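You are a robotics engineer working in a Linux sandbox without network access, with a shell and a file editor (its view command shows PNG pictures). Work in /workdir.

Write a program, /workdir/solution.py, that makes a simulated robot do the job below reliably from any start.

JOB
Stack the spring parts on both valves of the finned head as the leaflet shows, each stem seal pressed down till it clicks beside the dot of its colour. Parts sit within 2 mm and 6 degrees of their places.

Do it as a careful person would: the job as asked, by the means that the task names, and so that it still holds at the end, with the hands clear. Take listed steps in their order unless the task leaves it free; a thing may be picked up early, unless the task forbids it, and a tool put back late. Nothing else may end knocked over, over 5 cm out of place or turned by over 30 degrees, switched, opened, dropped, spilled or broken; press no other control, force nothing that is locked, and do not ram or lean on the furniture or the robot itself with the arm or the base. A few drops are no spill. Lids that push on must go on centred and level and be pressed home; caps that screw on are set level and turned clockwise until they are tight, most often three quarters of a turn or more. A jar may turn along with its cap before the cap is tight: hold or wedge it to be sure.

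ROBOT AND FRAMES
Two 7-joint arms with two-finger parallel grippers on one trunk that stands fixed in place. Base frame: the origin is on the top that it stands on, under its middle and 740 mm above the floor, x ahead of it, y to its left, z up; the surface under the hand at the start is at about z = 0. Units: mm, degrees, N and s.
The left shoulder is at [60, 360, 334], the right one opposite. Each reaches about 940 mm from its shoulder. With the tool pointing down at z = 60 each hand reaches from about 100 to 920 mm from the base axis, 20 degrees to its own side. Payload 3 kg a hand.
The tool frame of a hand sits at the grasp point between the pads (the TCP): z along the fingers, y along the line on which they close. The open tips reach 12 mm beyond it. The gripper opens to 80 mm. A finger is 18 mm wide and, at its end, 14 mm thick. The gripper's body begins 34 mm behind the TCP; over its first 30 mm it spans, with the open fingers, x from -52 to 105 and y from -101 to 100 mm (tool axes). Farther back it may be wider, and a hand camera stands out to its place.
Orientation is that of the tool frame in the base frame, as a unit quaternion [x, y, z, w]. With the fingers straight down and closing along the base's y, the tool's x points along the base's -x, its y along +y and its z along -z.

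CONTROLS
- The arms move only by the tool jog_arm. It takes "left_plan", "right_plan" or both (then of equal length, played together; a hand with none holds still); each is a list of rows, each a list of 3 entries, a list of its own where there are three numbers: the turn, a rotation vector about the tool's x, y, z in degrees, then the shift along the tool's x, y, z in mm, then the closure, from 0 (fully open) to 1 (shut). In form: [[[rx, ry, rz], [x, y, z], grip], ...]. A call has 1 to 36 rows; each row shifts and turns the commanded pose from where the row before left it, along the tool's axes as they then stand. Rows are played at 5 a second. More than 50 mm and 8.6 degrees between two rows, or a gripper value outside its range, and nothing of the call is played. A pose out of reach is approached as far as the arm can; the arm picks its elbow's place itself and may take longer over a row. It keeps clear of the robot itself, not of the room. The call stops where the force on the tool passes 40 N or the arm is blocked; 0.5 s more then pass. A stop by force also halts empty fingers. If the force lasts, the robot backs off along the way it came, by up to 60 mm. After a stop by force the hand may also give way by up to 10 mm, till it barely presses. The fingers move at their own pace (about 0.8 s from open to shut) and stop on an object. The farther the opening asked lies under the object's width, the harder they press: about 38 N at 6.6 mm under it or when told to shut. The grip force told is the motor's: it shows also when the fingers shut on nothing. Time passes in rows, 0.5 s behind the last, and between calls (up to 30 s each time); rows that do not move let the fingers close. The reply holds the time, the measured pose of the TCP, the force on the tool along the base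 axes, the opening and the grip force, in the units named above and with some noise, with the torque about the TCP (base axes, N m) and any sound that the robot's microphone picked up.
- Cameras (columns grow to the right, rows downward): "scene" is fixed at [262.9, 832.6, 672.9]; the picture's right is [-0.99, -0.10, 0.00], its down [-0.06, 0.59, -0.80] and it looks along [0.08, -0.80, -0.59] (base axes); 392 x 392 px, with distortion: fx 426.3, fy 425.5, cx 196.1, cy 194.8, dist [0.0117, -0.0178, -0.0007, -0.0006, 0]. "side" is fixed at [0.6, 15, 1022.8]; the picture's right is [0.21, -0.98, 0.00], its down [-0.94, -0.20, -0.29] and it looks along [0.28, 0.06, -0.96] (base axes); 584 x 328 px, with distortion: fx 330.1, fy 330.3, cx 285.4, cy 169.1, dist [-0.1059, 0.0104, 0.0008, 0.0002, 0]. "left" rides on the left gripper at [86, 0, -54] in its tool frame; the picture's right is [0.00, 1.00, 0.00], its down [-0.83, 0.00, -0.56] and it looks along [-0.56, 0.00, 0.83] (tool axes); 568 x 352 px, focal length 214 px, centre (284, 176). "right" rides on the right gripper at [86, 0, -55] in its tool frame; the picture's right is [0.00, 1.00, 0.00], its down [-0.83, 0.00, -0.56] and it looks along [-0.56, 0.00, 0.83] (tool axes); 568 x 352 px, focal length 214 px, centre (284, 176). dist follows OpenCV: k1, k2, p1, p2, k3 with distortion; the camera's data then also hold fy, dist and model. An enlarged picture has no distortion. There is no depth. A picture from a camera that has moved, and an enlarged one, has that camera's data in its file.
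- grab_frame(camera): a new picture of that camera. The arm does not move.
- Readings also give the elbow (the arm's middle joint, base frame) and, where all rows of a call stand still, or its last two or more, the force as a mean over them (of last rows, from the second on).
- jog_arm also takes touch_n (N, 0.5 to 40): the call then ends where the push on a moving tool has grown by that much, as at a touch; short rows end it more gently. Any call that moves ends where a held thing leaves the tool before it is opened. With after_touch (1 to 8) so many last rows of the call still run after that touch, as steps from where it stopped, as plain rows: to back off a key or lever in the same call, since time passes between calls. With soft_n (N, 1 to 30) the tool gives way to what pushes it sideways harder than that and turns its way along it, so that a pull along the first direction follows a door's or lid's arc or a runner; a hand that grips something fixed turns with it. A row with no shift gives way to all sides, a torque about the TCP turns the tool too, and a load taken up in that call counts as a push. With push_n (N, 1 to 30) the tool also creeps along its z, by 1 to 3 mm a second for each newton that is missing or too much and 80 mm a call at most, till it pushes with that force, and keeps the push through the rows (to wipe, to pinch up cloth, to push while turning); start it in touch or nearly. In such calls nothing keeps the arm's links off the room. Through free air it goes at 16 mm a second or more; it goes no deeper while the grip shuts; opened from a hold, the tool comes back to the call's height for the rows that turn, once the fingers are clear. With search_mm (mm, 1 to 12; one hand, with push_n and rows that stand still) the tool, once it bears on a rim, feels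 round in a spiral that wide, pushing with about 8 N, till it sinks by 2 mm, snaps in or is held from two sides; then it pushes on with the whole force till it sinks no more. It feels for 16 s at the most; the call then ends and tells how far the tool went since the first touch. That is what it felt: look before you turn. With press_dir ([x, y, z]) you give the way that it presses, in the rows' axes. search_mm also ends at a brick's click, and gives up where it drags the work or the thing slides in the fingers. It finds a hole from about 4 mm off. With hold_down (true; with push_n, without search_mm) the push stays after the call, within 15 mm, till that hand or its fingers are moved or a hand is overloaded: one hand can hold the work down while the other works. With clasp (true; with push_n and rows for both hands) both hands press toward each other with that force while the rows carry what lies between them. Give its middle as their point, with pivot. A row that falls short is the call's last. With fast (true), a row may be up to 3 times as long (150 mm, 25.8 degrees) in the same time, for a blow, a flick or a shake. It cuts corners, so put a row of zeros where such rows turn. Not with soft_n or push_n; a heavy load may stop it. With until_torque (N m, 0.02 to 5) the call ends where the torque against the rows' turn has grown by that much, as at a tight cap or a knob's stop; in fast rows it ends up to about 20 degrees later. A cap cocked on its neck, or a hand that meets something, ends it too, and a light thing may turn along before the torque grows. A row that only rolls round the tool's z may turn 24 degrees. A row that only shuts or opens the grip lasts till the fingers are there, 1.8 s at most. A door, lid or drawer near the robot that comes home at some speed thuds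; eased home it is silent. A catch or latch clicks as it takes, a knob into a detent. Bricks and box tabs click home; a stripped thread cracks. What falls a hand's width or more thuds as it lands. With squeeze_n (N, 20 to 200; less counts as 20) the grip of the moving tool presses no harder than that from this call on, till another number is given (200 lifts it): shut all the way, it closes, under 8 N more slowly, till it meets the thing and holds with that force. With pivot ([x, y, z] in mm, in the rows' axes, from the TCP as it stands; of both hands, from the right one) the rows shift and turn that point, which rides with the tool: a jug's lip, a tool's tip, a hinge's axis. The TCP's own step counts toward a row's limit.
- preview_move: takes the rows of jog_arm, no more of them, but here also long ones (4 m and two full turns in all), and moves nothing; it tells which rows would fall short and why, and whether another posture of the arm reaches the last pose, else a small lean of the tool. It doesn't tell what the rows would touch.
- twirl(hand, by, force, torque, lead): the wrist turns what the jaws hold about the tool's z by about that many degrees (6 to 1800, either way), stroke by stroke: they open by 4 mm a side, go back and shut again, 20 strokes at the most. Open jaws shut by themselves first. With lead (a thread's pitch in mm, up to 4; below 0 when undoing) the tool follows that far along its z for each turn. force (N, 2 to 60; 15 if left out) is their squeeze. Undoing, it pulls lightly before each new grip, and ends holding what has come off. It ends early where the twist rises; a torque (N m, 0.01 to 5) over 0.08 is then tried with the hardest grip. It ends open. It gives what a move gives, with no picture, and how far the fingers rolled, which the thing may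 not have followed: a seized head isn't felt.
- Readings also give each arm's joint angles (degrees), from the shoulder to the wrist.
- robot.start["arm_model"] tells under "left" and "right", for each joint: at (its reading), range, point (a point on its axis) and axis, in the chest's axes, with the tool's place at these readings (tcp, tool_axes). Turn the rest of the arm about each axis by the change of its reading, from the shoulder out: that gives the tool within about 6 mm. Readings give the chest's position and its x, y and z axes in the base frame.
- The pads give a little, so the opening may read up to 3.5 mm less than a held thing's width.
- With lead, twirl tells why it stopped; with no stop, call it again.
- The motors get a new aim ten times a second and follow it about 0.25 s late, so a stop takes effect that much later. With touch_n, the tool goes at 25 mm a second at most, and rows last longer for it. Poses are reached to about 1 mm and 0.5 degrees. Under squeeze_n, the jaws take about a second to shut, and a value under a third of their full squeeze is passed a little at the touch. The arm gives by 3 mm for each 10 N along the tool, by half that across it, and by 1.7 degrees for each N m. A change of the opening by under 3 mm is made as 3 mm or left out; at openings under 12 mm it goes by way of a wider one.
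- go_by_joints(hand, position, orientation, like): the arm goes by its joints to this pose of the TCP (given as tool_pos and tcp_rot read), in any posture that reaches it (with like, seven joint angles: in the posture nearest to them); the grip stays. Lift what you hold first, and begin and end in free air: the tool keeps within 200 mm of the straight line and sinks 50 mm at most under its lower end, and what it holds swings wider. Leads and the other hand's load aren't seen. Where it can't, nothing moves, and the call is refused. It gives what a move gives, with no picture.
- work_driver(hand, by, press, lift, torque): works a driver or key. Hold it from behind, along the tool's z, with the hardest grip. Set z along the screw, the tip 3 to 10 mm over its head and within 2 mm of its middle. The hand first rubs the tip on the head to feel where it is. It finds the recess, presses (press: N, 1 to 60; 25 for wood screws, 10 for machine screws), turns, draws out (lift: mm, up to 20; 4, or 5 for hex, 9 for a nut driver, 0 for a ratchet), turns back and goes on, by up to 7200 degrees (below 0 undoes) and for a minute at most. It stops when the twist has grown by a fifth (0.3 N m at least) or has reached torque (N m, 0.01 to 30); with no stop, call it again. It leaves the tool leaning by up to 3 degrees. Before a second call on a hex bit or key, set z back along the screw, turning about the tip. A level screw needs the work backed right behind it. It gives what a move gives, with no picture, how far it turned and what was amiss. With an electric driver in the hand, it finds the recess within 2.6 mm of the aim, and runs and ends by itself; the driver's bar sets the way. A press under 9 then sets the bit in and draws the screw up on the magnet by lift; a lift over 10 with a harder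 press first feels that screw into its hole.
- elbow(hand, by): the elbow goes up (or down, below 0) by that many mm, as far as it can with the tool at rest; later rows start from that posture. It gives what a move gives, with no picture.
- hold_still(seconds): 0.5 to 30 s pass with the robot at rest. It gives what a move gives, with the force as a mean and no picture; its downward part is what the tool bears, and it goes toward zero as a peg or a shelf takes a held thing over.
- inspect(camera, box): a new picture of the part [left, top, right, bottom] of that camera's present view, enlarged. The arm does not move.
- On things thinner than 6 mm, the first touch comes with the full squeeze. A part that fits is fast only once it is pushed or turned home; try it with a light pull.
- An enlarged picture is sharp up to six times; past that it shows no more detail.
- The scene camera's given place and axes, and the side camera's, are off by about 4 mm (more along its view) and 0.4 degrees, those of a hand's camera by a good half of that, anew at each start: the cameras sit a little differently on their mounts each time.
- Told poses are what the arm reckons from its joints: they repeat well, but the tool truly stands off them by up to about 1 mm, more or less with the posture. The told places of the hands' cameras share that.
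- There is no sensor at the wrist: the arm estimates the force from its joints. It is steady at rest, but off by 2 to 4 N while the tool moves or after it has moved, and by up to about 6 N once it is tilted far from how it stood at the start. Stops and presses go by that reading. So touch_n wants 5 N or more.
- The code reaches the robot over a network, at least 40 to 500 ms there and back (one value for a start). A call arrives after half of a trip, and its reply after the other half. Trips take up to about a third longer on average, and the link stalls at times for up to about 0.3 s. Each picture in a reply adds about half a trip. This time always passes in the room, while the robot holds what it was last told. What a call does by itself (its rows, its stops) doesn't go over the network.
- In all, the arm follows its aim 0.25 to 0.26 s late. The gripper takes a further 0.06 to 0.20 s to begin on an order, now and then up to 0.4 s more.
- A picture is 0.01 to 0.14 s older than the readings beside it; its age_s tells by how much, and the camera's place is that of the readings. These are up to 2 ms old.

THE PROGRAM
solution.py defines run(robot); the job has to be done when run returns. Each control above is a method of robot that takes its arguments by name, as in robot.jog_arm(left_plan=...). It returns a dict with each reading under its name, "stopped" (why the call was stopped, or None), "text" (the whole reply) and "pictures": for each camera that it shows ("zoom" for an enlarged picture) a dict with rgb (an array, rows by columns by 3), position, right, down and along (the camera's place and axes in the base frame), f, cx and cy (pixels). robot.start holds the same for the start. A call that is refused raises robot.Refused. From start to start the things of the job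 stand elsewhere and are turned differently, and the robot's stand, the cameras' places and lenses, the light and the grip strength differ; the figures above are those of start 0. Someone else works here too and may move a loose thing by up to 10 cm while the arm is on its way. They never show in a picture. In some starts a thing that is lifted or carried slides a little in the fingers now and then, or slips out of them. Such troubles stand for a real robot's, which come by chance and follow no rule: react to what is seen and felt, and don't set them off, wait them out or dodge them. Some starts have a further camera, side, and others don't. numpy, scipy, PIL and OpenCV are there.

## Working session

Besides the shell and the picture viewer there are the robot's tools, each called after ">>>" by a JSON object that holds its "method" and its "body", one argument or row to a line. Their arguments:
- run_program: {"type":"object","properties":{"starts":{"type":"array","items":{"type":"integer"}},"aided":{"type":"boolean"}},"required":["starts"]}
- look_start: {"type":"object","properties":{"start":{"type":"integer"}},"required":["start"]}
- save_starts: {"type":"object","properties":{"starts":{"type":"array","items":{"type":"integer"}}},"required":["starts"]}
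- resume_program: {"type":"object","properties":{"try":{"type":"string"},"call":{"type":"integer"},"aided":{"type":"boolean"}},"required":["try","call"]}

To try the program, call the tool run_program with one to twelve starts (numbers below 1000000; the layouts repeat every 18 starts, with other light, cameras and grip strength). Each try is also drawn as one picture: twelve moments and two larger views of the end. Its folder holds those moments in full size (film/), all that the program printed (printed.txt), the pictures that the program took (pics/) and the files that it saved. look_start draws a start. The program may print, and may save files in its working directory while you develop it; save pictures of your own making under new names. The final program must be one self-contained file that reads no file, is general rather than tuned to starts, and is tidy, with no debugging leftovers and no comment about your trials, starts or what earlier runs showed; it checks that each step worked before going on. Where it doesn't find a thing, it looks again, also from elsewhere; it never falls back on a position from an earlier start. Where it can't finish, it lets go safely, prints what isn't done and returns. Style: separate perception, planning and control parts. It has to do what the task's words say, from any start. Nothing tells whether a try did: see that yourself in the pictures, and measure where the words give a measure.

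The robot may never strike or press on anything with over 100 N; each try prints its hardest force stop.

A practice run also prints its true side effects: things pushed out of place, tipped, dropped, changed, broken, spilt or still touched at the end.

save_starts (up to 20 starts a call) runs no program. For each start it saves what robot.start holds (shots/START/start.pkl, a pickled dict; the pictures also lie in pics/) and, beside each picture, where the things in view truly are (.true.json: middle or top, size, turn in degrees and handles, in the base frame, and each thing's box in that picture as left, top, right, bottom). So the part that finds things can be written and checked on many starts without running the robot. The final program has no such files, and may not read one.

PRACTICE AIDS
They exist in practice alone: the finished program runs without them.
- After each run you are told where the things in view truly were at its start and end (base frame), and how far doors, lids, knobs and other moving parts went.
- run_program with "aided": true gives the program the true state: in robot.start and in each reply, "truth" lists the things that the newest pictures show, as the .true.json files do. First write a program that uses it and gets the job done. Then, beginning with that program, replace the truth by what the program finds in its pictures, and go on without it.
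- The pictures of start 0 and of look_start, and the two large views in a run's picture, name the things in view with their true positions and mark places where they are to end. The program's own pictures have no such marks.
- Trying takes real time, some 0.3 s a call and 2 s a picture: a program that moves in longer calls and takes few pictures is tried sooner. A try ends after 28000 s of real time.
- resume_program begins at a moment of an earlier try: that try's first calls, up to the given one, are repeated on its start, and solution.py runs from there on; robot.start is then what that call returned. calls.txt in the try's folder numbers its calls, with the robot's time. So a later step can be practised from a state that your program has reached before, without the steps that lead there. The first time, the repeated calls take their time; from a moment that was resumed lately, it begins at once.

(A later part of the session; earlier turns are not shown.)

```bash
cd /workdir; cat > t_list.py <<'E'
import pickle,json,glob,sys
import numpy as np
for s in range(18):
    st=pickle.load(open(f'shots/{s}/start.pkl','rb'))
    print('== ',s,list(st['pictures']), 'L',st['left_tool_pos'],st['left_tcp_rot'],'R',st['right_tool_pos'],st['right_tcp_rot'],st['chest position'], st['chest axes'][0])
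    for c in ('scene','side'):
        if c in st['pictures']:
            p=st['pictures'][c]; print('   ',c,p['position'],p['along'],p['f'],p['rgb'].shape)
    th={}
    for f in glob.glob(f'shots/{s}/pics/*.true.json'):
        for t in json.load(open(f))['things']:
            th[(t['name'],tuple(t['centre']))]=t
    for k,t in sorted(th.items()):
        print('     ',t['name'],t['centre'],t['size'],t['yaw'],t['foot_top_z'])
E
python3 t_list.py
```

```text
==  0 ['scene', 'right', 'left', 'side'] L [517.8, 428.1, 260.6] [0.0, 1.0, 0.0, 0.0] R [607.8, -38.7, 334.1] [0.001, 1.0, 0.0, 0.0] [-0.1, 0.0, 333.9] [1.0, -0.0004, 0.0]
    scene [262.9 832.6 672.9] [ 0.084  -0.7996 -0.5946] 426.3 (392, 392, 3)
    side [6.0000e-01 1.5000e+01 1.0228e+03] [ 0.2792  0.0601 -0.9583] 330.1 (328, 584, 3)
      finned head [193.0, 26.0, 54.0] [150.0, 120.0, 107.0] 162.0 [0.0, 107.0]
      green stem seal [222.0, 260.0, 11.0] [15.0, 15.0, 12.0] -90.0 [5.0, 17.0]
      inner spring [229.0, -141.0, 23.0] [22.0, 22.0, 35.0] -98.0 [5.0, 40.0]
      inner spring [285.0, -149.0, 23.0] [22.0, 22.0, 35.0] -98.0 [5.0, 40.0]
      outer spring [220.0, -210.0, 25.0] [30.0, 30.0, 40.0] -98.0 [5.0, 45.0]
      outer spring [275.0, -218.0, 25.0] [30.0, 30.0, 40.0] -98.0 [5.0, 45.0]
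      red stem seal [278.0, 260.0, 11.0] [15.0, 15.0, 12.0] -90.0 [5.0, 17.0]
      seal tray [250.0, 260.0, 9.0] [180.0, 130.0, 18.0] -90.0 [0.0, 18.0]
      spring leaflet [516.0, 94.0, 133.0] [420.0, 193.0, 265.0] -73.0 [0.0, 265.0]
      spring retainer [222.0, 315.0, 16.0] [29.0, 29.0, 9.0] -90.0 [11.0, 20.0]
      spring retainer [278.0, 315.0, 16.0] [29.0, 29.0, 9.0] -90.0 [11.0, 20.0]
      spring seat [222.0, 205.0, 16.0] [31.0, 31.0, 5.0] -90.0 [13.0, 18.0]
      spring seat [278.0, 205.0, 16.0] [31.0, 31.0, 5.0] -90.0 [13.0, 18.0]
==  1 ['scene', 'right', 'left', 'side'] L [612.3, 284.5, 359.5] [0.001, 1.0, 0.0, 0.0] R [530.9, -100.1, 356.5] [0.0, 1.0, 0.0, 0.0] [-0.0, -0.0, 334.1] [1.0, -0.0004, 0.0]
    scene [ 218.6 -747.   712.5] [ 0.0877  0.7862 -0.6117] 432.9 (392, 392, 3)
    side [   4.7   38.4 1040.1] [ 0.3738 -0.0198 -0.9273] 363.7 (328, 584, 3)
      finned head [283.0, -3.0, 54.0] [150.0, 120.0, 107.0] 54.0 [0.0, 107.0]
      green stem seal [272.0, 210.0, 11.0] [15.0, 15.0, 12.0] -90.0 [5.0, 17.0]
      inner spring [259.0, -226.0, 23.0] [22.0, 22.0, 35.0] -93.0 [5.0, 40.0]
      inner spring [315.0, -229.0, 23.0] [22.0, 22.0, 35.0] -93.0 [5.0, 40.0]
      outer spring [255.0, -295.0, 25.0] [30.0, 30.0, 40.0] -93.0 [5.0, 45.0]
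      outer spring [311.0, -298.0, 25.0] [30.0, 30.0, 40.0] -93.0 [5.0, 45.0]
      red stem seal [328.0, 210.0, 11.0] [15.0, 15.0, 12.0] -90.0 [5.0, 17.0]
      spring leaflet [556.0, -34.0, 133.0] [420.0, 193.0, 265.0] -75.0 [0.0, 265.0]
      spring retainer [272.0, 265.0, 16.0] [29.0, 29.0, 9.0] -90.0 [11.0, 20.0]
      spring retainer [328.0, 265.0, 16.0] [29.0, 29.0, 9.0] -90.0 [11.0, 20.0]
      spring seat [272.0, 155.0, 16.0] [31.0, 31.0, 5.0] -90.0 [13.0, 18.0]
      spring seat [328.0, 155.0, 16.0] [31.0, 31.0, 5.0] -90.0 [13.0, 18.0]
==  2 ['scene', 'right', 'left', 'side'] L [561.8, 387.9, 300.4] [0.001, 1.0, 0.0, 0.0] R [505.8, -148.7, 258.7] [0.001, 1.0, 0.0, 0.0] [0.0, -0.2, 334.2] [1.0, -0.0004, 0.0]
    scene [ -3.4 881.6 323.2] [ 0.5206 -0.833  -0.187 ] 497.9 (392, 392, 3)
    side [ 149.9   11.5 1091.5] [ 0.1089 -0.0048 -0.994 ] 419.3 (328, 584, 3)
      finned head [314.0, 0.0, 54.0] [150.0, 120.0, 107.0] -151.0 [0.0, 107.0]
      green stem seal [272.0, 210.0, 11.0] [15.0, 15.0, 12.0] -90.0 [5.0, 17.0]
      inner spring [270.0, -237.0, 23.0] [22.0, 22.0, 35.0] -80.0 [5.0, 40.0]
      inner spring [325.0, -227.0, 23.0] [22.0, 22.0, 35.0] -80.0 [5.0, 40.0]
      outer spring [282.0, -306.0, 25.0] [30.0, 30.0, 40.0] -80.0 [5.0, 45.0]
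      outer spring [337.0, -296.0, 25.0] [30.0, 30.0, 40.0] -80.0 [5.0, 45.0]
      red stem seal [328.0, 210.0, 11.0] [15.0, 15.0, 12.0] -90.0 [5.0, 17.0]
      seal tray [300.0, 210.0, 9.0] [180.0, 130.0, 18.0] -90.0 [0.0, 18.0]
      spring leaflet [548.0, -49.0, 133.0] [420.0, 193.0, 265.0] -88.0 [0.0, 265.0]
      spring retainer [272.0, 265.0, 16.0] [29.0, 29.0, 9.0] -90.0 [11.0, 20.0]
      spring retainer [328.0, 265.0, 16.0] [29.0, 29.0, 9.0] -90.0 [11.0, 20.0]
      spring seat [272.0, 155.0, 16.0] [31.0, 31.0, 5.0] -90.0 [13.0, 18.0]
      spring seat [328.0, 155.0, 16.0] [31.0, 31.0, 5.0] -90.0 [13.0, 18.0]
      spring tray [304.0, -267.0, 8.0] [180.0, 130.0, 15.0] -80.0 [0.0, 15.0]
==  3 ['scene', 'right', 'left', 'side'] L [590.0, 86.1, 309.9] [0.001, 1.0, 0.0, 0.0] R [464.6, -336.5, 340.5] [0.001, 1.0, 0.0, 0.0] [0.2, 0.1, 333.9] [1.0, -0.0004, 0.0]
    scene [-72.9 313.2 798.3] [ 0.4342 -0.509  -0.7432] 431.9 (392, 392, 3)
    side [-157.  -101.2 1275.8] [ 0.3756  0.0112 -0.9267] 419.3 (328, 584, 3)
      finned head [321.0, -95.0, 54.0] [150.0, 120.0, 107.0] -22.0 [0.0, 107.0]
      green stem seal [273.0, 110.0, 11.0] [15.0, 15.0, 12.0] -87.0 [5.0, 17.0]
      inner spring [270.0, -305.0, 23.0] [22.0, 22.0, 35.0] -76.0 [5.0, 40.0]
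      inner spring [325.0, -292.0, 23.0] [22.0, 22.0, 35.0] -76.0 [5.0, 40.0]
      outer spring [287.0, -373.0, 25.0] [30.0, 30.0, 40.0] -76.0 [5.0, 45.0]
      outer spring [342.0, -360.0, 25.0] [30.0, 30.0, 40.0] -76.0 [5.0, 45.0]
      red stem seal [329.0, 112.0, 11.0] [15.0, 15.0, 12.0] -87.0 [5.0, 17.0]
      seal tray [301.0, 111.0, 9.0] [180.0, 130.0, 18.0] -87.0 [0.0, 18.0]
      spring leaflet [561.0, -68.0, 133.0] [420.0, 193.0, 265.0] -80.0 [0.0, 265.0]
      spring retainer [271.0, 165.0, 16.0] [29.0, 29.0, 9.0] -87.0 [11.0, 20.0]
      spring retainer [327.0, 167.0, 16.0] [29.0, 29.0, 9.0] -87.0 [11.0, 20.0]
      spring seat [276.0, 55.0, 16.0] [31.0, 31.0, 5.0] -87.0 [13.0, 18.0]
      spring seat [332.0, 57.0, 16.0] [31.0, 31.0, 5.0] -87.0 [13.0, 18.0]
      spring tray [306.0, -332.0, 8.0] [180.0, 130.0, 15.0] -76.0 [0.0, 15.0]
==  4 ['scene', 'right', 'left', 'side'] L [493.5, 317.2, 299.8] [0.0, 1.0, 0.0, 0.0] R [629.6, -227.4, 331.1] [0.0, 1.0, 0.0, 0.0] [0.0, 0.2, 334.1] [1.0, 0.0, 0.0]
    scene [101.9 947.9 905.3] [ 0.2412 -0.7495 -0.6165] 523.8 (392, 392, 3)
    side [-1160.3  2228.2   591.5] [ 0.5424 -0.8249 -0.1591] 419.3 (328, 584, 3)
      finned head [261.0, -9.0, 54.0] [150.0, 120.0, 107.0] -10.0 [0.0, 107.0]
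      green stem seal [272.0, 210.0, 11.0] [15.0, 15.0, 12.0] -90.0 [5.0, 17.0]
      inner spring [284.0, -232.0, 23.0] [22.0, 22.0, 35.0] -79.0 [5.0, 40.0]
      inner spring [339.0, -221.0, 23.0] [22.0, 22.0, 35.0] -79.0 [5.0, 40.0]
      outer spring [297.0, -301.0, 25.0] [30.0, 30.0, 40.0] -79.0 [5.0, 45.0]
      outer spring [352.0, -290.0, 25.0] [30.0, 30.0, 40.0] -79.0 [5.0, 45.0]
      red stem seal [328.0, 210.0, 11.0] [15.0, 15.0, 12.0] -90.0 [5.0, 17.0]
      seal tray [300.0, 210.0, 9.0] [180.0, 130.0, 18.0] -90.0 [0.0, 18.0]
      spring leaflet [574.0, 79.0, 133.0] [420.0, 193.0, 265.0] -87.0 [0.0, 265.0]
      spring retainer [272.0, 265.0, 16.0] [29.0, 29.0, 9.0] -90.0 [11.0, 20.0]
      spring retainer [328.0, 265.0, 16.0] [29.0, 29.0, 9.0] -90.0 [11.0, 20.0]
      spring seat [272.0, 155.0, 16.0] [31.0, 31.0, 5.0] -90.0 [13.0, 18.0]
      spring seat [328.0, 155.0, 16.0] [31.0, 31.0, 5.0] -90.0 [13.0, 18.0]
==  5 ['scene', 'right', 'left', 'side'] L [514.2, 386.1, 268.1] [0.001, 1.0, 0.0, 0.0] R [554.8, -168.2, 315.8] [0.001, 1.0, 0.0, 0.0] [-0.1, 0.0, 333.9] [1.0, -0.0004, 0.0]
    scene [ 363.4 -521.4  828.8] [-0.1369  0.5377 -0.832 ] 496.5 (392, 392, 3)
    side [-44.8  -5.1 992.6] [ 0.3496  0.0451 -0.9358] 356.2 (328, 584, 3)
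      finned head [310.0, 2.0, 54.0] [150.0, 120.0, 107.0] 107.0 [0.0, 107.0]
      green stem seal [272.0, 210.0, 11.0] [15.0, 15.0, 12.0] -90.0 [5.0, 17.0]
      inner spring [247.0, -188.0, 23.0] [22.0, 22.0, 35.0] -87.0 [5.0, 40.0]
      inner spring [303.0, -185.0, 23.0] [22.0, 22.0, 35.0] -87.0 [5.0, 40.0]
      outer spring [251.0, -258.0, 25.0] [30.0, 30.0, 40.0] -87.0 [5.0, 45.0]
      outer spring [307.0, -255.0, 25.0] [30.0, 30.0, 40.0] -87.0 [5.0, 45.0]
      red stem seal [328.0, 210.0, 11.0] [15.0, 15.0, 12.0] -90.0 [5.0, 17.0]
      seal tray [300.0, 210.0, 9.0] [180.0, 130.0, 18.0] -90.0 [0.0, 18.0]
      spring leaflet [565.0, -86.0, 133.0] [420.0, 193.0, 265.0] -92.0 [0.0, 265.0]
      spring retainer [272.0, 265.0, 16.0] [29.0, 29.0, 9.0] -90.0 [11.0, 20.0]
      spring retainer [328.0, 265.0, 16.0] [29.0, 29.0, 9.0] -90.0 [11.0, 20.0]
      spring seat [272.0, 155.0, 16.0] [31.0, 31.0, 5.0] -90.0 [13.0, 18.0]
      spring seat [328.0, 155.0, 16.0] [31.0, 31.0, 5.0] -90.0 [13.0, 18.0]
      spring tray [277.0, -222.0, 8.0] [180.0, 130.0, 15.0] -87.0 [0.0, 15.0]
==  6 ['scene', 'right', 'left', 'side'] L [534.9, 263.1, 313.2] [0.0, 1.0, 0.0, 0.0] R [524.0, -196.1, 279.4] [0.0, 1.0, 0.0, 0.0] [0.1, -0.1, 333.9] [1.0, 0.0, 0.0]
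    scene [252.9 666.9 707.5] [ 0.0947 -0.7575 -0.646 ] 387.8 (392, 392, 3)
    side [ -24.9  152.2 1011.5] [ 0.2938 -0.2791 -0.9142] 399.5 (328, 584, 3)
      finned head [309.0, -42.0, 54.0] [150.0, 120.0, 107.0] 90.0 [0.0, 107.0]
      green stem seal [222.0, 160.0, 11.0] [15.0, 15.0, 12.0] -90.0 [5.0, 17.0]
      inner spring [229.0, -308.0, 23.0] [22.0, 22.0, 35.0] -55.0 [5.0, 40.0]
      inner spring [275.0, -275.0, 23.0] [22.0, 22.0, 35.0] -55.0 [5.0, 40.0]
      outer spring [270.0, -365.0, 25.0] [30.0, 30.0, 40.0] -55.0 [5.0, 45.0]
      outer spring [316.0, -333.0, 25.0] [30.0, 30.0, 40.0] -55.0 [5.0, 45.0]
      red stem seal [278.0, 160.0, 11.0] [15.0, 15.0, 12.0] -90.0 [5.0, 17.0]
      seal tray [250.0, 160.0, 9.0] [180.0, 130.0, 18.0] -90.0 [0.0, 18.0]
      spring leaflet [536.0, -36.0, 133.0] [420.0, 193.0, 265.0] -100.0 [0.0, 265.0]
      spring retainer [222.0, 215.0, 16.0] [29.0, 29.0, 9.0] -90.0 [11.0, 20.0]
      spring retainer [278.0, 215.0, 16.0] [29.0, 29.0, 9.0] -90.0 [11.0, 20.0]
      spring seat [222.0, 105.0, 16.0] [31.0, 31.0, 5.0] -90.0 [13.0, 18.0]
      spring seat [278.0, 105.0, 16.0] [31.0, 31.0, 5.0] -90.0 [13.0, 18.0]
      spring tray [272.0, -320.0, 8.0] [180.0, 130.0, 15.0] -55.0 [0.0, 15.0]
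==  7 ['scene', 'right', 'left', 'side'] L [495.7, 144.4, 358.9] [0.0, 1.0, 0.0, -0.001] R [424.9, -306.1, 283.0] [0.003, 1.0, 0.001, 0.0] [-0.1, -0.0, 333.9] [1.0, -0.0004, 0.0]
    scene [ -25.2 -908.1  993.4] [ 0.3227  0.6573 -0.6811] 523.8 (392, 392, 3)
    side [178.1  76.1 998.9] [ 0.0336 -0.1914 -0.9809] 403.2 (328, 584, 3)
      finned head [282.0, -105.0, 54.0] [150.0, 120.0, 107.0] 3.0 [0.0, 107.0]
      green stem seal [272.0, 110.0, 11.0] [15.0, 15.0, 12.0] -90.0 [5.0, 17.0]
      inner spring [260.0, -275.0, 23.0] [22.0, 22.0, 35.0] -94.0 [5.0, 40.0]
      inner spring [316.0, -279.0, 23.0] [22.0, 22.0, 35.0] -94.0 [5.0, 40.0]
      outer spring [255.0, -344.0, 25.0] [30.0, 30.0, 40.0] -94.0 [5.0, 45.0]
      outer spring [311.0, -348.0, 25.0] [30.0, 30.0, 40.0] -94.0 [5.0, 45.0]
      red stem seal [328.0, 110.0, 11.0] [15.0, 15.0, 12.0] -90.0 [5.0, 17.0]
      seal tray [300.0, 110.0, 9.0] [180.0, 130.0, 18.0] -90.0 [0.0, 18.0]
      spring leaflet [521.0, -174.0, 133.0] [420.0, 193.0, 265.0] -83.0 [0.0, 265.0]
      spring retainer [272.0, 165.0, 16.0] [29.0, 29.0, 9.0] -90.0 [11.0, 20.0]
      spring retainer [328.0, 165.0, 16.0] [29.0, 29.0, 9.0] -90.0 [11.0, 20.0]
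      spring seat [272.0, 55.0, 16.0] [31.0, 31.0, 5.0] -90.0 [13.0, 18.0]
      spring seat [328.0, 55.0, 16.0] [31.0, 31.0, 5.0] -90.0 [13.0, 18.0]
      spring tray [285.0, -311.0, 8.0] [180.0, 130.0, 15.0] -94.0 [0.0, 15.0]
==  8 ['scene', 'right', 'left', 'side'] L [451.8, 363.0, 344.5] [0.0, 1.0, 0.0, 0.0] R [520.8, -140.8, 347.9] [0.0, 1.0, 0.0, 0.0] [-0.2, 0.1, 334.0] [1.0, -0.0004, 0.0]
    scene [ 362.  -656.2  651.9] [-0.0872  0.7729 -0.6285] 407.7 (392, 392, 3)
    side [  40.6 -154.5  985.2] [ 0.2997  0.1878 -0.9353] 307.5 (328, 584, 3)
      finned head [259.0, 8.0, 54.0] [150.0, 120.0, 107.0] 72.0 [0.0, 107.0]
      green stem seal [272.0, 210.0, 11.0] [15.0, 15.0, 12.0] -90.0 [5.0, 17.0]
      inner spring [253.0, -178.0, 23.0] [22.0, 22.0, 35.0] -93.0 [5.0, 40.0]
      inner spring [309.0, -181.0, 23.0] [22.0, 22.0, 35.0] -93.0 [5.0, 40.0]
      outer spring [249.0, -248.0, 25.0] [30.0, 30.0, 40.0] -93.0 [5.0, 45.0]
      outer spring [305.0, -251.0, 25.0] [30.0, 30.0, 40.0] -93.0 [5.0, 45.0]
      red stem seal [328.0, 210.0, 11.0] [15.0, 15.0, 12.0] -90.0 [5.0, 17.0]
      seal tray [300.0, 210.0, 9.0] [180.0, 130.0, 18.0] -90.0 [0.0, 18.0]
      spring leaflet [564.0, -18.0, 133.0] [420.0, 193.0, 265.0] -94.0 [0.0, 265.0]
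      spring retainer [272.0, 265.0, 16.0] [29.0, 29.0, 9.0] -90.0 [11.0, 20.0]
      spring retainer [328.0, 265.0, 16.0] [29.0, 29.0, 9.0] -90.0 [11.0, 20.0]
      spring seat [272.0, 155.0, 16.0] [31.0, 31.0, 5.0] -90.0 [13.0, 18.0]
      spring seat [328.0, 155.0, 16.0] [31.0, 31.0, 5.0] -90.0 [13.0, 18.0]
      spring tray [279.0, -215.0, 8.0] [180.0, 130.0, 15.0] -93.0 [0.0, 15.0]
==  9 ['scene', 'right', 'left', 'side'] L [574.3, 74.8, 353.3] [0.001, 1.0, 0.0, 0.0] R [525.2, -364.4, 314.8] [0.0, 1.0, 0.0, 0.0] [0.0, 0.1, 334.0] [1.0, -0.0004, 0.0]
    scene [523.  571.9 629.5] [-0.3624 -0.725  -0.5857] 429.6 (392, 392, 3)
    side [  29.1 -112.4 1024.3] [ 0.1628  0.026  -0.9863] 378.2 (328, 584, 3)
      finned head [171.0, -98.0, 54.0] [150.0, 120.0, 107.0] -166.0 [0.0, 107.0]
      green stem seal [222.0, 110.0, 11.0] [15.0, 15.0, 12.0] -90.0 [5.0, 17.0]
      inner spring [225.0, -312.0, 23.0] [22.0, 22.0, 35.0] -101.0 [5.0, 40.0]
      inner spring [280.0, -323.0, 23.0] [22.0, 22.0, 35.0] -101.0 [5.0, 40.0]
      outer spring [212.0, -381.0, 25.0] [30.0, 30.0, 40.0] -101.0 [5.0, 45.0]
      outer spring [267.0, -392.0, 25.0] [30.0, 30.0, 40.0] -101.0 [5.0, 45.0]
      red stem seal [278.0, 110.0, 11.0] [15.0, 15.0, 12.0] -90.0 [5.0, 17.0]
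      spring leaflet [541.0, -98.0, 133.0] [420.0, 193.0, 265.0] -86.0 [0.0, 265.0]
      spring retainer [222.0, 165.0, 16.0] [29.0, 29.0, 9.0] -90.0 [11.0, 20.0]
      spring retainer [278.0, 165.0, 16.0] [29.0, 29.0, 9.0] -90.0 [11.0, 20.0]
      spring seat [222.0, 55.0, 16.0] [31.0, 31.0, 5.0] -90.0 [13.0, 18.0]
      spring seat [278.0, 55.0, 16.0] [31.0, 31.0, 5.0] -90.0 [13.0, 18.0]
      spring tray [246.0, -352.0, 8.0] [180.0, 130.0, 15.0] -101.0 [0.0, 15.0]
==  10 ['scene', 'right', 'left', 'side'] L [550.0, 306.5, 279.9] [0.001, 1.0, 0.0, 0.0] R [460.3, -154.3, 322.2] [0.0, 1.0, 0.001, 0.0] [-0.1, 0.0, 333.9] [1.0, -0.0004, 0.0]
    scene [ 125.5 -849.7  321.8] [ 0.1161  0.9719 -0.2046] 399.1 (392, 392, 3)
    side [ 193.1  105.2 1061. ] [-0.036  -0.1253 -0.9915] 342.4 (328, 584, 3)
      finned head [306.0, -11.0, 54.0] [150.0, 120.0, 107.0] 73.0 [0.0, 107.0]
      green stem seal [222.0, 210.0, 11.0] [15.0, 15.0, 12.0] -90.0 [5.0, 17.0]
      inner spring [221.0, -211.0, 23.0] [22.0, 22.0, 35.0] -80.0 [5.0, 40.0]
      inner spring [276.0, -201.0, 23.0] [22.0, 22.0, 35.0] -80.0 [5.0, 40.0]
      outer spring [233.0, -280.0, 25.0] [30.0, 30.0, 40.0] -80.0 [5.0, 45.0]
      outer spring [288.0, -270.0, 25.0] [30.0, 30.0, 40.0] -80.0 [5.0, 45.0]
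      red stem seal [278.0, 210.0, 11.0] [15.0, 15.0, 12.0] -90.0 [5.0, 17.0]
      seal tray [250.0, 210.0, 9.0] [180.0, 130.0, 18.0] -90.0 [0.0, 18.0]
      spring leaflet [528.0, -74.0, 133.0] [420.0, 193.0, 265.0] -81.0 [0.0, 265.0]
      spring retainer [222.0, 265.0, 16.0] [29.0, 29.0, 9.0] -90.0 [11.0, 20.0]
      spring retainer [278.0, 265.0, 16.0] [29.0, 29.0, 9.0] -90.0 [11.0, 20.0]
      spring seat [222.0, 155.0, 16.0] [31.0, 31.0, 5.0] -90.0 [13.0, 18.0]
      spring seat [278.0, 155.0, 16.0] [31.0, 31.0, 5.0] -90.0 [13.0, 18.0]
      spring tray [255.0, -240.0, 8.0] [180.0, 130.0, 15.0] -80.0 [0.0, 15.0]
==  11 ['scene', 'right', 'left', 'side'] L [521.9, 325.7, 317.8] [0.0, 1.0, 0.0, -0.001] R [532.0, -192.4, 354.2] [0.0, 1.0, 0.0, 0.0] [0.0, 0.1, 334.1] [1.0, 0.0, 0.0]
    scene [ 335.5 -518.6  877.3] [-0.0972  0.4839 -0.8697] 523.8 (392, 392, 3)
    side [ -29.4   61.2 1003.2] [ 0.4198 -0.0862 -0.9035] 393.9 (328, 584, 3)
      finned head [326.0, -25.0, 54.0] [150.0, 120.0, 107.0] 31.0 [0.0, 107.0]
      green stem seal [263.0, 212.0, 11.0] [15.0, 15.0, 12.0] -92.0 [5.0, 17.0]
      inner spring [272.0, -199.0, 23.0] [22.0, 22.0, 35.0] -110.0 [5.0, 40.0]
      inner spring [325.0, -218.0, 23.0] [22.0, 22.0, 35.0] -110.0 [5.0, 40.0]
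      outer spring [249.0, -265.0, 25.0] [30.0, 30.0, 40.0] -110.0 [5.0, 45.0]
      outer spring [301.0, -284.0, 25.0] [30.0, 30.0, 40.0] -110.0 [5.0, 45.0]
      red stem seal [319.0, 210.0, 11.0] [15.0, 15.0, 12.0] -92.0 [5.0, 17.0]
      seal tray [291.0, 211.0, 9.0] [180.0, 130.0, 18.0] -92.0 [0.0, 18.0]
      spring leaflet [561.0, 57.0, 133.0] [420.0, 193.0, 265.0] -87.0 [0.0, 265.0]
      spring retainer [265.0, 267.0, 16.0] [29.0, 29.0, 9.0] -92.0 [11.0, 20.0]
      spring retainer [321.0, 265.0, 16.0] [29.0, 29.0, 9.0] -92.0 [11.0, 20.0]
      spring seat [261.0, 157.0, 16.0] [31.0, 31.0, 5.0] -92.0 [13.0, 18.0]
      spring seat [317.0, 155.0, 16.0] [31.0, 31.0, 5.0] -92.0 [13.0, 18.0]
      spring tray [287.0, -242.0, 8.0] [180.0, 130.0, 15.0] -110.0 [0.0, 15.0]
==  12 ['scene', 'right', 'left', 'side'] L [526.8, 123.7, 296.7] [0.0, 1.0, 0.0, 0.0] R [567.2, -345.0, 310.2] [0.0, 1.0, 0.0, 0.001] [-0.0, -0.1, 334.1] [1.0, 0.0, 0.0]
    scene [ 153.  -780.1  675.6] [ 0.2431  0.7294 -0.6395] 383.9 (392, 392, 3)
    side [ 169.1  -90.  1018.6] [ 0.1352  0.0245 -0.9905] 325.7 (328, 584, 3)
      finned head [250.0, -101.0, 54.0] [150.0, 120.0, 107.0] -12.0 [0.0, 107.0]
      green stem seal [270.0, 109.0, 11.0] [15.0, 15.0, 12.0] -87.0 [5.0, 17.0]
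      inner spring [270.0, -311.0, 23.0] [22.0, 22.0, 35.0] -103.0 [5.0, 40.0]
      inner spring [325.0, -324.0, 23.0] [22.0, 22.0, 35.0] -103.0 [5.0, 40.0]
      outer spring [255.0, -380.0, 25.0] [30.0, 30.0, 40.0] -103.0 [5.0, 45.0]
      outer spring [309.0, -392.0, 25.0] [30.0, 30.0, 40.0] -103.0 [5.0, 45.0]
      red stem seal [326.0, 113.0, 11.0] [15.0, 15.0, 12.0] -87.0 [5.0, 17.0]
      seal tray [298.0, 111.0, 9.0] [180.0, 130.0, 18.0] -87.0 [0.0, 18.0]
      spring leaflet [569.0, -214.0, 133.0] [420.0, 193.0, 265.0] -88.0 [0.0, 265.0]
      spring retainer [267.0, 164.0, 16.0] [29.0, 29.0, 9.0] -87.0 [11.0, 20.0]
      spring retainer [323.0, 167.0, 16.0] [29.0, 29.0, 9.0] -87.0 [11.0, 20.0]
      spring seat [273.0, 54.0, 16.0] [31.0, 31.0, 5.0] -87.0 [13.0, 18.0]
      spring seat [329.0, 58.0, 16.0] [31.0, 31.0, 5.0] -87.0 [13.0, 18.0]
      spring tray [290.0, -352.0, 8.0] [180.0, 130.0, 15.0] -103.0 [0.0, 15.0]
==  13 ['scene', 'right', 'left', 'side'] L [559.4, 290.1, 277.4] [0.0, 1.0, 0.0, 0.0] R [600.3, -117.7, 342.0] [0.001, 1.0, 0.0, 0.0] [0.1, 0.1, 334.0] [1.0, -0.0004, 0.0]
    scene [-104.9    4.3  885.2] [ 0.3477  0.0268 -0.9372] 186.8 (392, 392, 3)
    side [ 178.1   -3.8 1059.6] [-0.0397  0.0334 -0.9987] 304.1 (328, 584, 3)
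      finned head [185.0, -19.0, 54.0] [150.0, 120.0, 107.0] -90.0 [0.0, 107.0]
      inner spring [199.0, -207.0, 23.0] [22.0, 22.0, 35.0] -92.0 [5.0, 40.0]
      inner spring [255.0, -210.0, 23.0] [22.0, 22.0, 35.0] -92.0 [5.0, 40.0]
      outer spring [196.0, -277.0, 25.0] [30.0, 30.0, 40.0] -92.0 [5.0, 45.0]
      outer spring [252.0, -280.0, 25.0] [30.0, 30.0, 40.0] -92.0 [5.0, 45.0]
      seal tray [250.0, 210.0, 9.0] [180.0, 130.0, 18.0] -90.0 [0.0, 18.0]
      spring leaflet [477.0, -84.0, 133.0] [420.0, 193.0, 265.0] -84.0 [0.0, 265.0]
      spring retainer [222.0, 265.0, 16.0] [29.0, 29.0, 9.0] -90.0 [11.0, 20.0]
      spring retainer [278.0, 265.0, 16.0] [29.0, 29.0, 9.0] -90.0 [11.0, 20.0]
      spring seat [222.0, 155.0, 16.0] [31.0, 31.0, 5.0] -90.0 [13.0, 18.0]
      spring seat [278.0, 155.0, 16.0] [31.0, 31.0, 5.0] -90.0 [13.0, 18.0]
==  14 ['scene', 'right', 'left', 'side'] L [497.9, 392.3, 325.9] [-0.002, 1.0, 0.0, 0.0] R [553.0, -28.2, 281.5] [0.0, 1.0, 0.0, 0.0] [0.0, -0.2, 334.2] [1.0, 0.0, 0.0]
    scene [115.8 716.3 777.3] [ 0.2396 -0.6695 -0.7031] 377.8 (392, 392, 3)
    side [ -27.9  -18.7 1039.7] [ 0.3143  0.0742 -0.9464] 329.9 (328, 584, 3)
      finned head [185.0, 61.0, 54.0] [150.0, 120.0, 107.0] 74.0 [0.0, 107.0]
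      green stem seal [229.0, 261.0, 11.0] [15.0, 15.0, 12.0] -91.0 [5.0, 17.0]
      inner spring [232.0, -202.0, 23.0] [22.0, 22.0, 35.0] -59.0 [5.0, 40.0]
      inner spring [280.0, -174.0, 23.0] [22.0, 22.0, 35.0] -59.0 [5.0, 40.0]
      outer spring [267.0, -262.0, 25.0] [30.0, 30.0, 40.0] -59.0 [5.0, 45.0]
      outer spring [315.0, -234.0, 25.0] [30.0, 30.0, 40.0] -59.0 [5.0, 45.0]
      red stem seal [285.0, 260.0, 11.0] [15.0, 15.0, 12.0] -91.0 [5.0, 17.0]
      seal tray [257.0, 261.0, 9.0] [180.0, 130.0, 18.0] -91.0 [0.0, 18.0]
      spring leaflet [515.0, 98.0, 133.0] [420.0, 193.0, 265.0] -87.0 [0.0, 265.0]
      spring retainer [230.0, 316.0, 16.0] [29.0, 29.0, 9.0] -91.0 [11.0, 20.0]
      spring retainer [286.0, 315.0, 16.0] [29.0, 29.0, 9.0] -91.0 [11.0, 20.0]
      spring seat [227.0, 206.0, 16.0] [31.0, 31.0, 5.0] -91.0 [13.0, 18.0]
      spring seat [283.0, 205.0, 16.0] [31.0, 31.0, 5.0] -91.0 [13.0, 18.0]
      spring tray [273.0, -218.0, 8.0] [180.0, 130.0, 15.0] -59.0 [0.0, 15.0]
==  15 ['scene', 'right', 'left', 'side'] L [634.9, 201.7, 272.7] [0.0, 1.0, 0.0, 0.0] R [614.9, -326.9, 305.8] [0.0, 1.0, 0.0, 0.0] [-0.1, -0.0, 334.2] [1.0, 0.0, 0.0]
    scene [-99.  -12.4 890.8] [ 0.4275 -0.0864 -0.8999] 185.8 (392, 392, 3)
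    side [ 290.5  109.3 1031.8] [-0.0748 -0.1464 -0.9864] 384.8 (328, 584, 3)
      finned head [330.0, -39.0, 54.0] [150.0, 120.0, 107.0] -175.0 [0.0, 107.0]
      inner spring [284.0, -267.0, 23.0] [22.0, 22.0, 35.0] -78.0 [5.0, 40.0]
      inner spring [339.0, -255.0, 23.0] [22.0, 22.0, 35.0] -78.0 [5.0, 40.0]
      outer spring [299.0, -336.0, 25.0] [30.0, 30.0, 40.0] -78.0 [5.0, 45.0]
      outer spring [354.0, -324.0, 25.0] [30.0, 30.0, 40.0] -78.0 [5.0, 45.0]
      seal tray [303.0, 157.0, 9.0] [180.0, 130.0, 18.0] -81.0 [0.0, 18.0]
      spring leaflet [539.0, -65.0, 133.0] [420.0, 193.0, 265.0] -93.0 [0.0, 265.0]
      spring retainer [267.0, 207.0, 16.0] [29.0, 29.0, 9.0] -81.0 [11.0, 20.0]
      spring retainer [322.0, 215.0, 16.0] [29.0, 29.0, 9.0] -81.0 [11.0, 20.0]
      spring seat [283.0, 98.0, 16.0] [31.0, 31.0, 5.0] -81.0 [13.0, 18.0]
      spring seat [339.0, 107.0, 16.0] [31.0, 31.0, 5.0] -81.0 [13.0, 18.0]
      spring tray [319.0, -296.0, 8.0] [180.0, 130.0, 15.0] -78.0 [0.0, 15.0]
==  16 ['scene', 'right', 'left', 'side'] L [556.5, 376.2, 271.1] [0.0, 1.0, 0.0, 0.0] R [546.2, -190.8, 260.6] [0.0, 1.0, 0.0, 0.001] [0.1, 0.0, 334.0] [1.0, 0.0, 0.0]
    scene [ 31.  690.2 735.7] [ 0.444  -0.6118 -0.6547] 460.6 (392, 392, 3)
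    side [  57.1   87.2 1055.3] [ 0.2464 -0.1386 -0.9592] 419.3 (328, 584, 3)
      finned head [335.0, -38.0, 54.0] [150.0, 120.0, 107.0] -170.0 [0.0, 107.0]
      green stem seal [268.0, 202.0, 11.0] [15.0, 15.0, 12.0] -80.0 [5.0, 17.0]
      inner spring [275.0, -236.0, 23.0] [22.0, 22.0, 35.0] -69.0 [5.0, 40.0]
      inner spring [327.0, -215.0, 23.0] [22.0, 22.0, 35.0] -69.0 [5.0, 40.0]
      outer spring [300.0, -301.0, 25.0] [30.0, 30.0, 40.0] -69.0 [5.0, 45.0]
      outer spring [352.0, -280.0, 25.0] [30.0, 30.0, 40.0] -69.0 [5.0, 45.0]
      red stem seal [323.0, 212.0, 11.0] [15.0, 15.0, 12.0] -80.0 [5.0, 17.0]
      seal tray [296.0, 207.0, 9.0] [180.0, 130.0, 18.0] -80.0 [0.0, 18.0]
      spring leaflet [572.0, 51.0, 133.0] [420.0, 193.0, 265.0] -89.0 [0.0, 265.0]
      spring retainer [258.0, 256.0, 16.0] [29.0, 29.0, 9.0] -80.0 [11.0, 20.0]
      spring retainer [313.0, 266.0, 16.0] [29.0, 29.0, 9.0] -80.0 [11.0, 20.0]
      spring seat [278.0, 148.0, 16.0] [31.0, 31.0, 5.0] -80.0 [13.0, 18.0]
      spring seat [333.0, 158.0, 16.0] [31.0, 31.0, 5.0] -80.0 [13.0, 18.0]
      spring tray [313.0, -258.0, 8.0] [180.0, 130.0, 15.0] -69.0 [0.0, 15.0]
==  17 ['scene', 'right', 'left', 'side'] L [517.3, 145.3, 339.0] [0.0, 1.0, 0.0, 0.0] R [490.7, -352.2, 323.0] [0.0, 1.0, 0.0, 0.0] [-0.1, 0.2, 334.2] [1.0, -0.0004, 0.0]
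    scene [ 1.000e-01 -6.590e+02  7.923e+02] [ 0.3849  0.5162 -0.7651] 507.3 (392, 392, 3)
    side [-15.4 -35.  993.7] [ 0.2649 -0.0391 -0.9635] 419.3 (328, 584, 3)
      finned head [263.0, -110.0, 54.0] [150.0, 120.0, 107.0] 152.0 [0.0, 107.0]
      green stem seal [222.0, 110.0, 11.0] [15.0, 15.0, 12.0] -90.0 [5.0, 17.0]
      inner spring [238.0, -325.0, 23.0] [22.0, 22.0, 35.0] -68.0 [5.0, 40.0]
      inner spring [290.0, -304.0, 23.0] [22.0, 22.0, 35.0] -68.0 [5.0, 40.0]
      outer spring [264.0, -390.0, 25.0] [30.0, 30.0, 40.0] -68.0 [5.0, 45.0]
      outer spring [316.0, -369.0, 25.0] [30.0, 30.0, 40.0] -68.0 [5.0, 45.0]
      red stem seal [278.0, 110.0, 11.0] [15.0, 15.0, 12.0] -90.0 [5.0, 17.0]
      seal tray [250.0, 110.0, 9.0] [180.0, 130.0, 18.0] -90.0 [0.0, 18.0]
      spring leaflet [495.0, -97.0, 133.0] [420.0, 193.0, 265.0] -87.0 [0.0, 265.0]
      spring retainer [222.0, 165.0, 16.0] [29.0, 29.0, 9.0] -90.0 [11.0, 20.0]
      spring retainer [278.0, 165.0, 16.0] [29.0, 29.0, 9.0] -90.0 [11.0, 20.0]
      spring seat [222.0, 55.0, 16.0] [31.0, 31.0, 5.0] -90.0 [13.0, 18.0]
      spring seat [278.0, 55.0, 16.0] [31.0, 31.0, 5.0] -90.0 [13.0, 18.0]
      spring tray [277.0, -347.0, 8.0] [180.0, 130.0, 15.0] -68.0 [0.0, 15.0]
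```

```bash
cd /workdir; mkdir -p v; cat > t_mont.py <<'E'
import pickle,cv2,numpy as np
for cam in ('scene','side'):
    ims=[]
    for s in range(18):
        st=pickle.load(open(f'shots/{s}/start.pkl','rb'))
        if cam in st['pictures']:
            im=st['pictures'][cam]['rgb'][:,:,::-1].copy()
            c=np.zeros((420,620,3),np.uint8); k=min(420/im.shape[0],620/im.shape[1]); im=cv2.resize(im,None,fx=k,fy=k); c[:im.shape[0],:im.shape[1]]=im[:420,:620]
            cv2.putText(c,str(s),(5,25),0,1,(0,0,255),2); ims.append(c)
    while len(ims)%9: ims.append(np.zeros_like(ims[0]))
    for j in range(len(ims)//9):
        cv2.imwrite(f'v/m_{cam}{j}.png',np.vstack([np.hstack(ims[j*9+i*3:j*9+i*3+3]) for i in range(3)]))
E
python3 t_mont.py; ls v
```

```text
m_scene0.png
m_scene1.png
m_side0.png
m_side1.png
```

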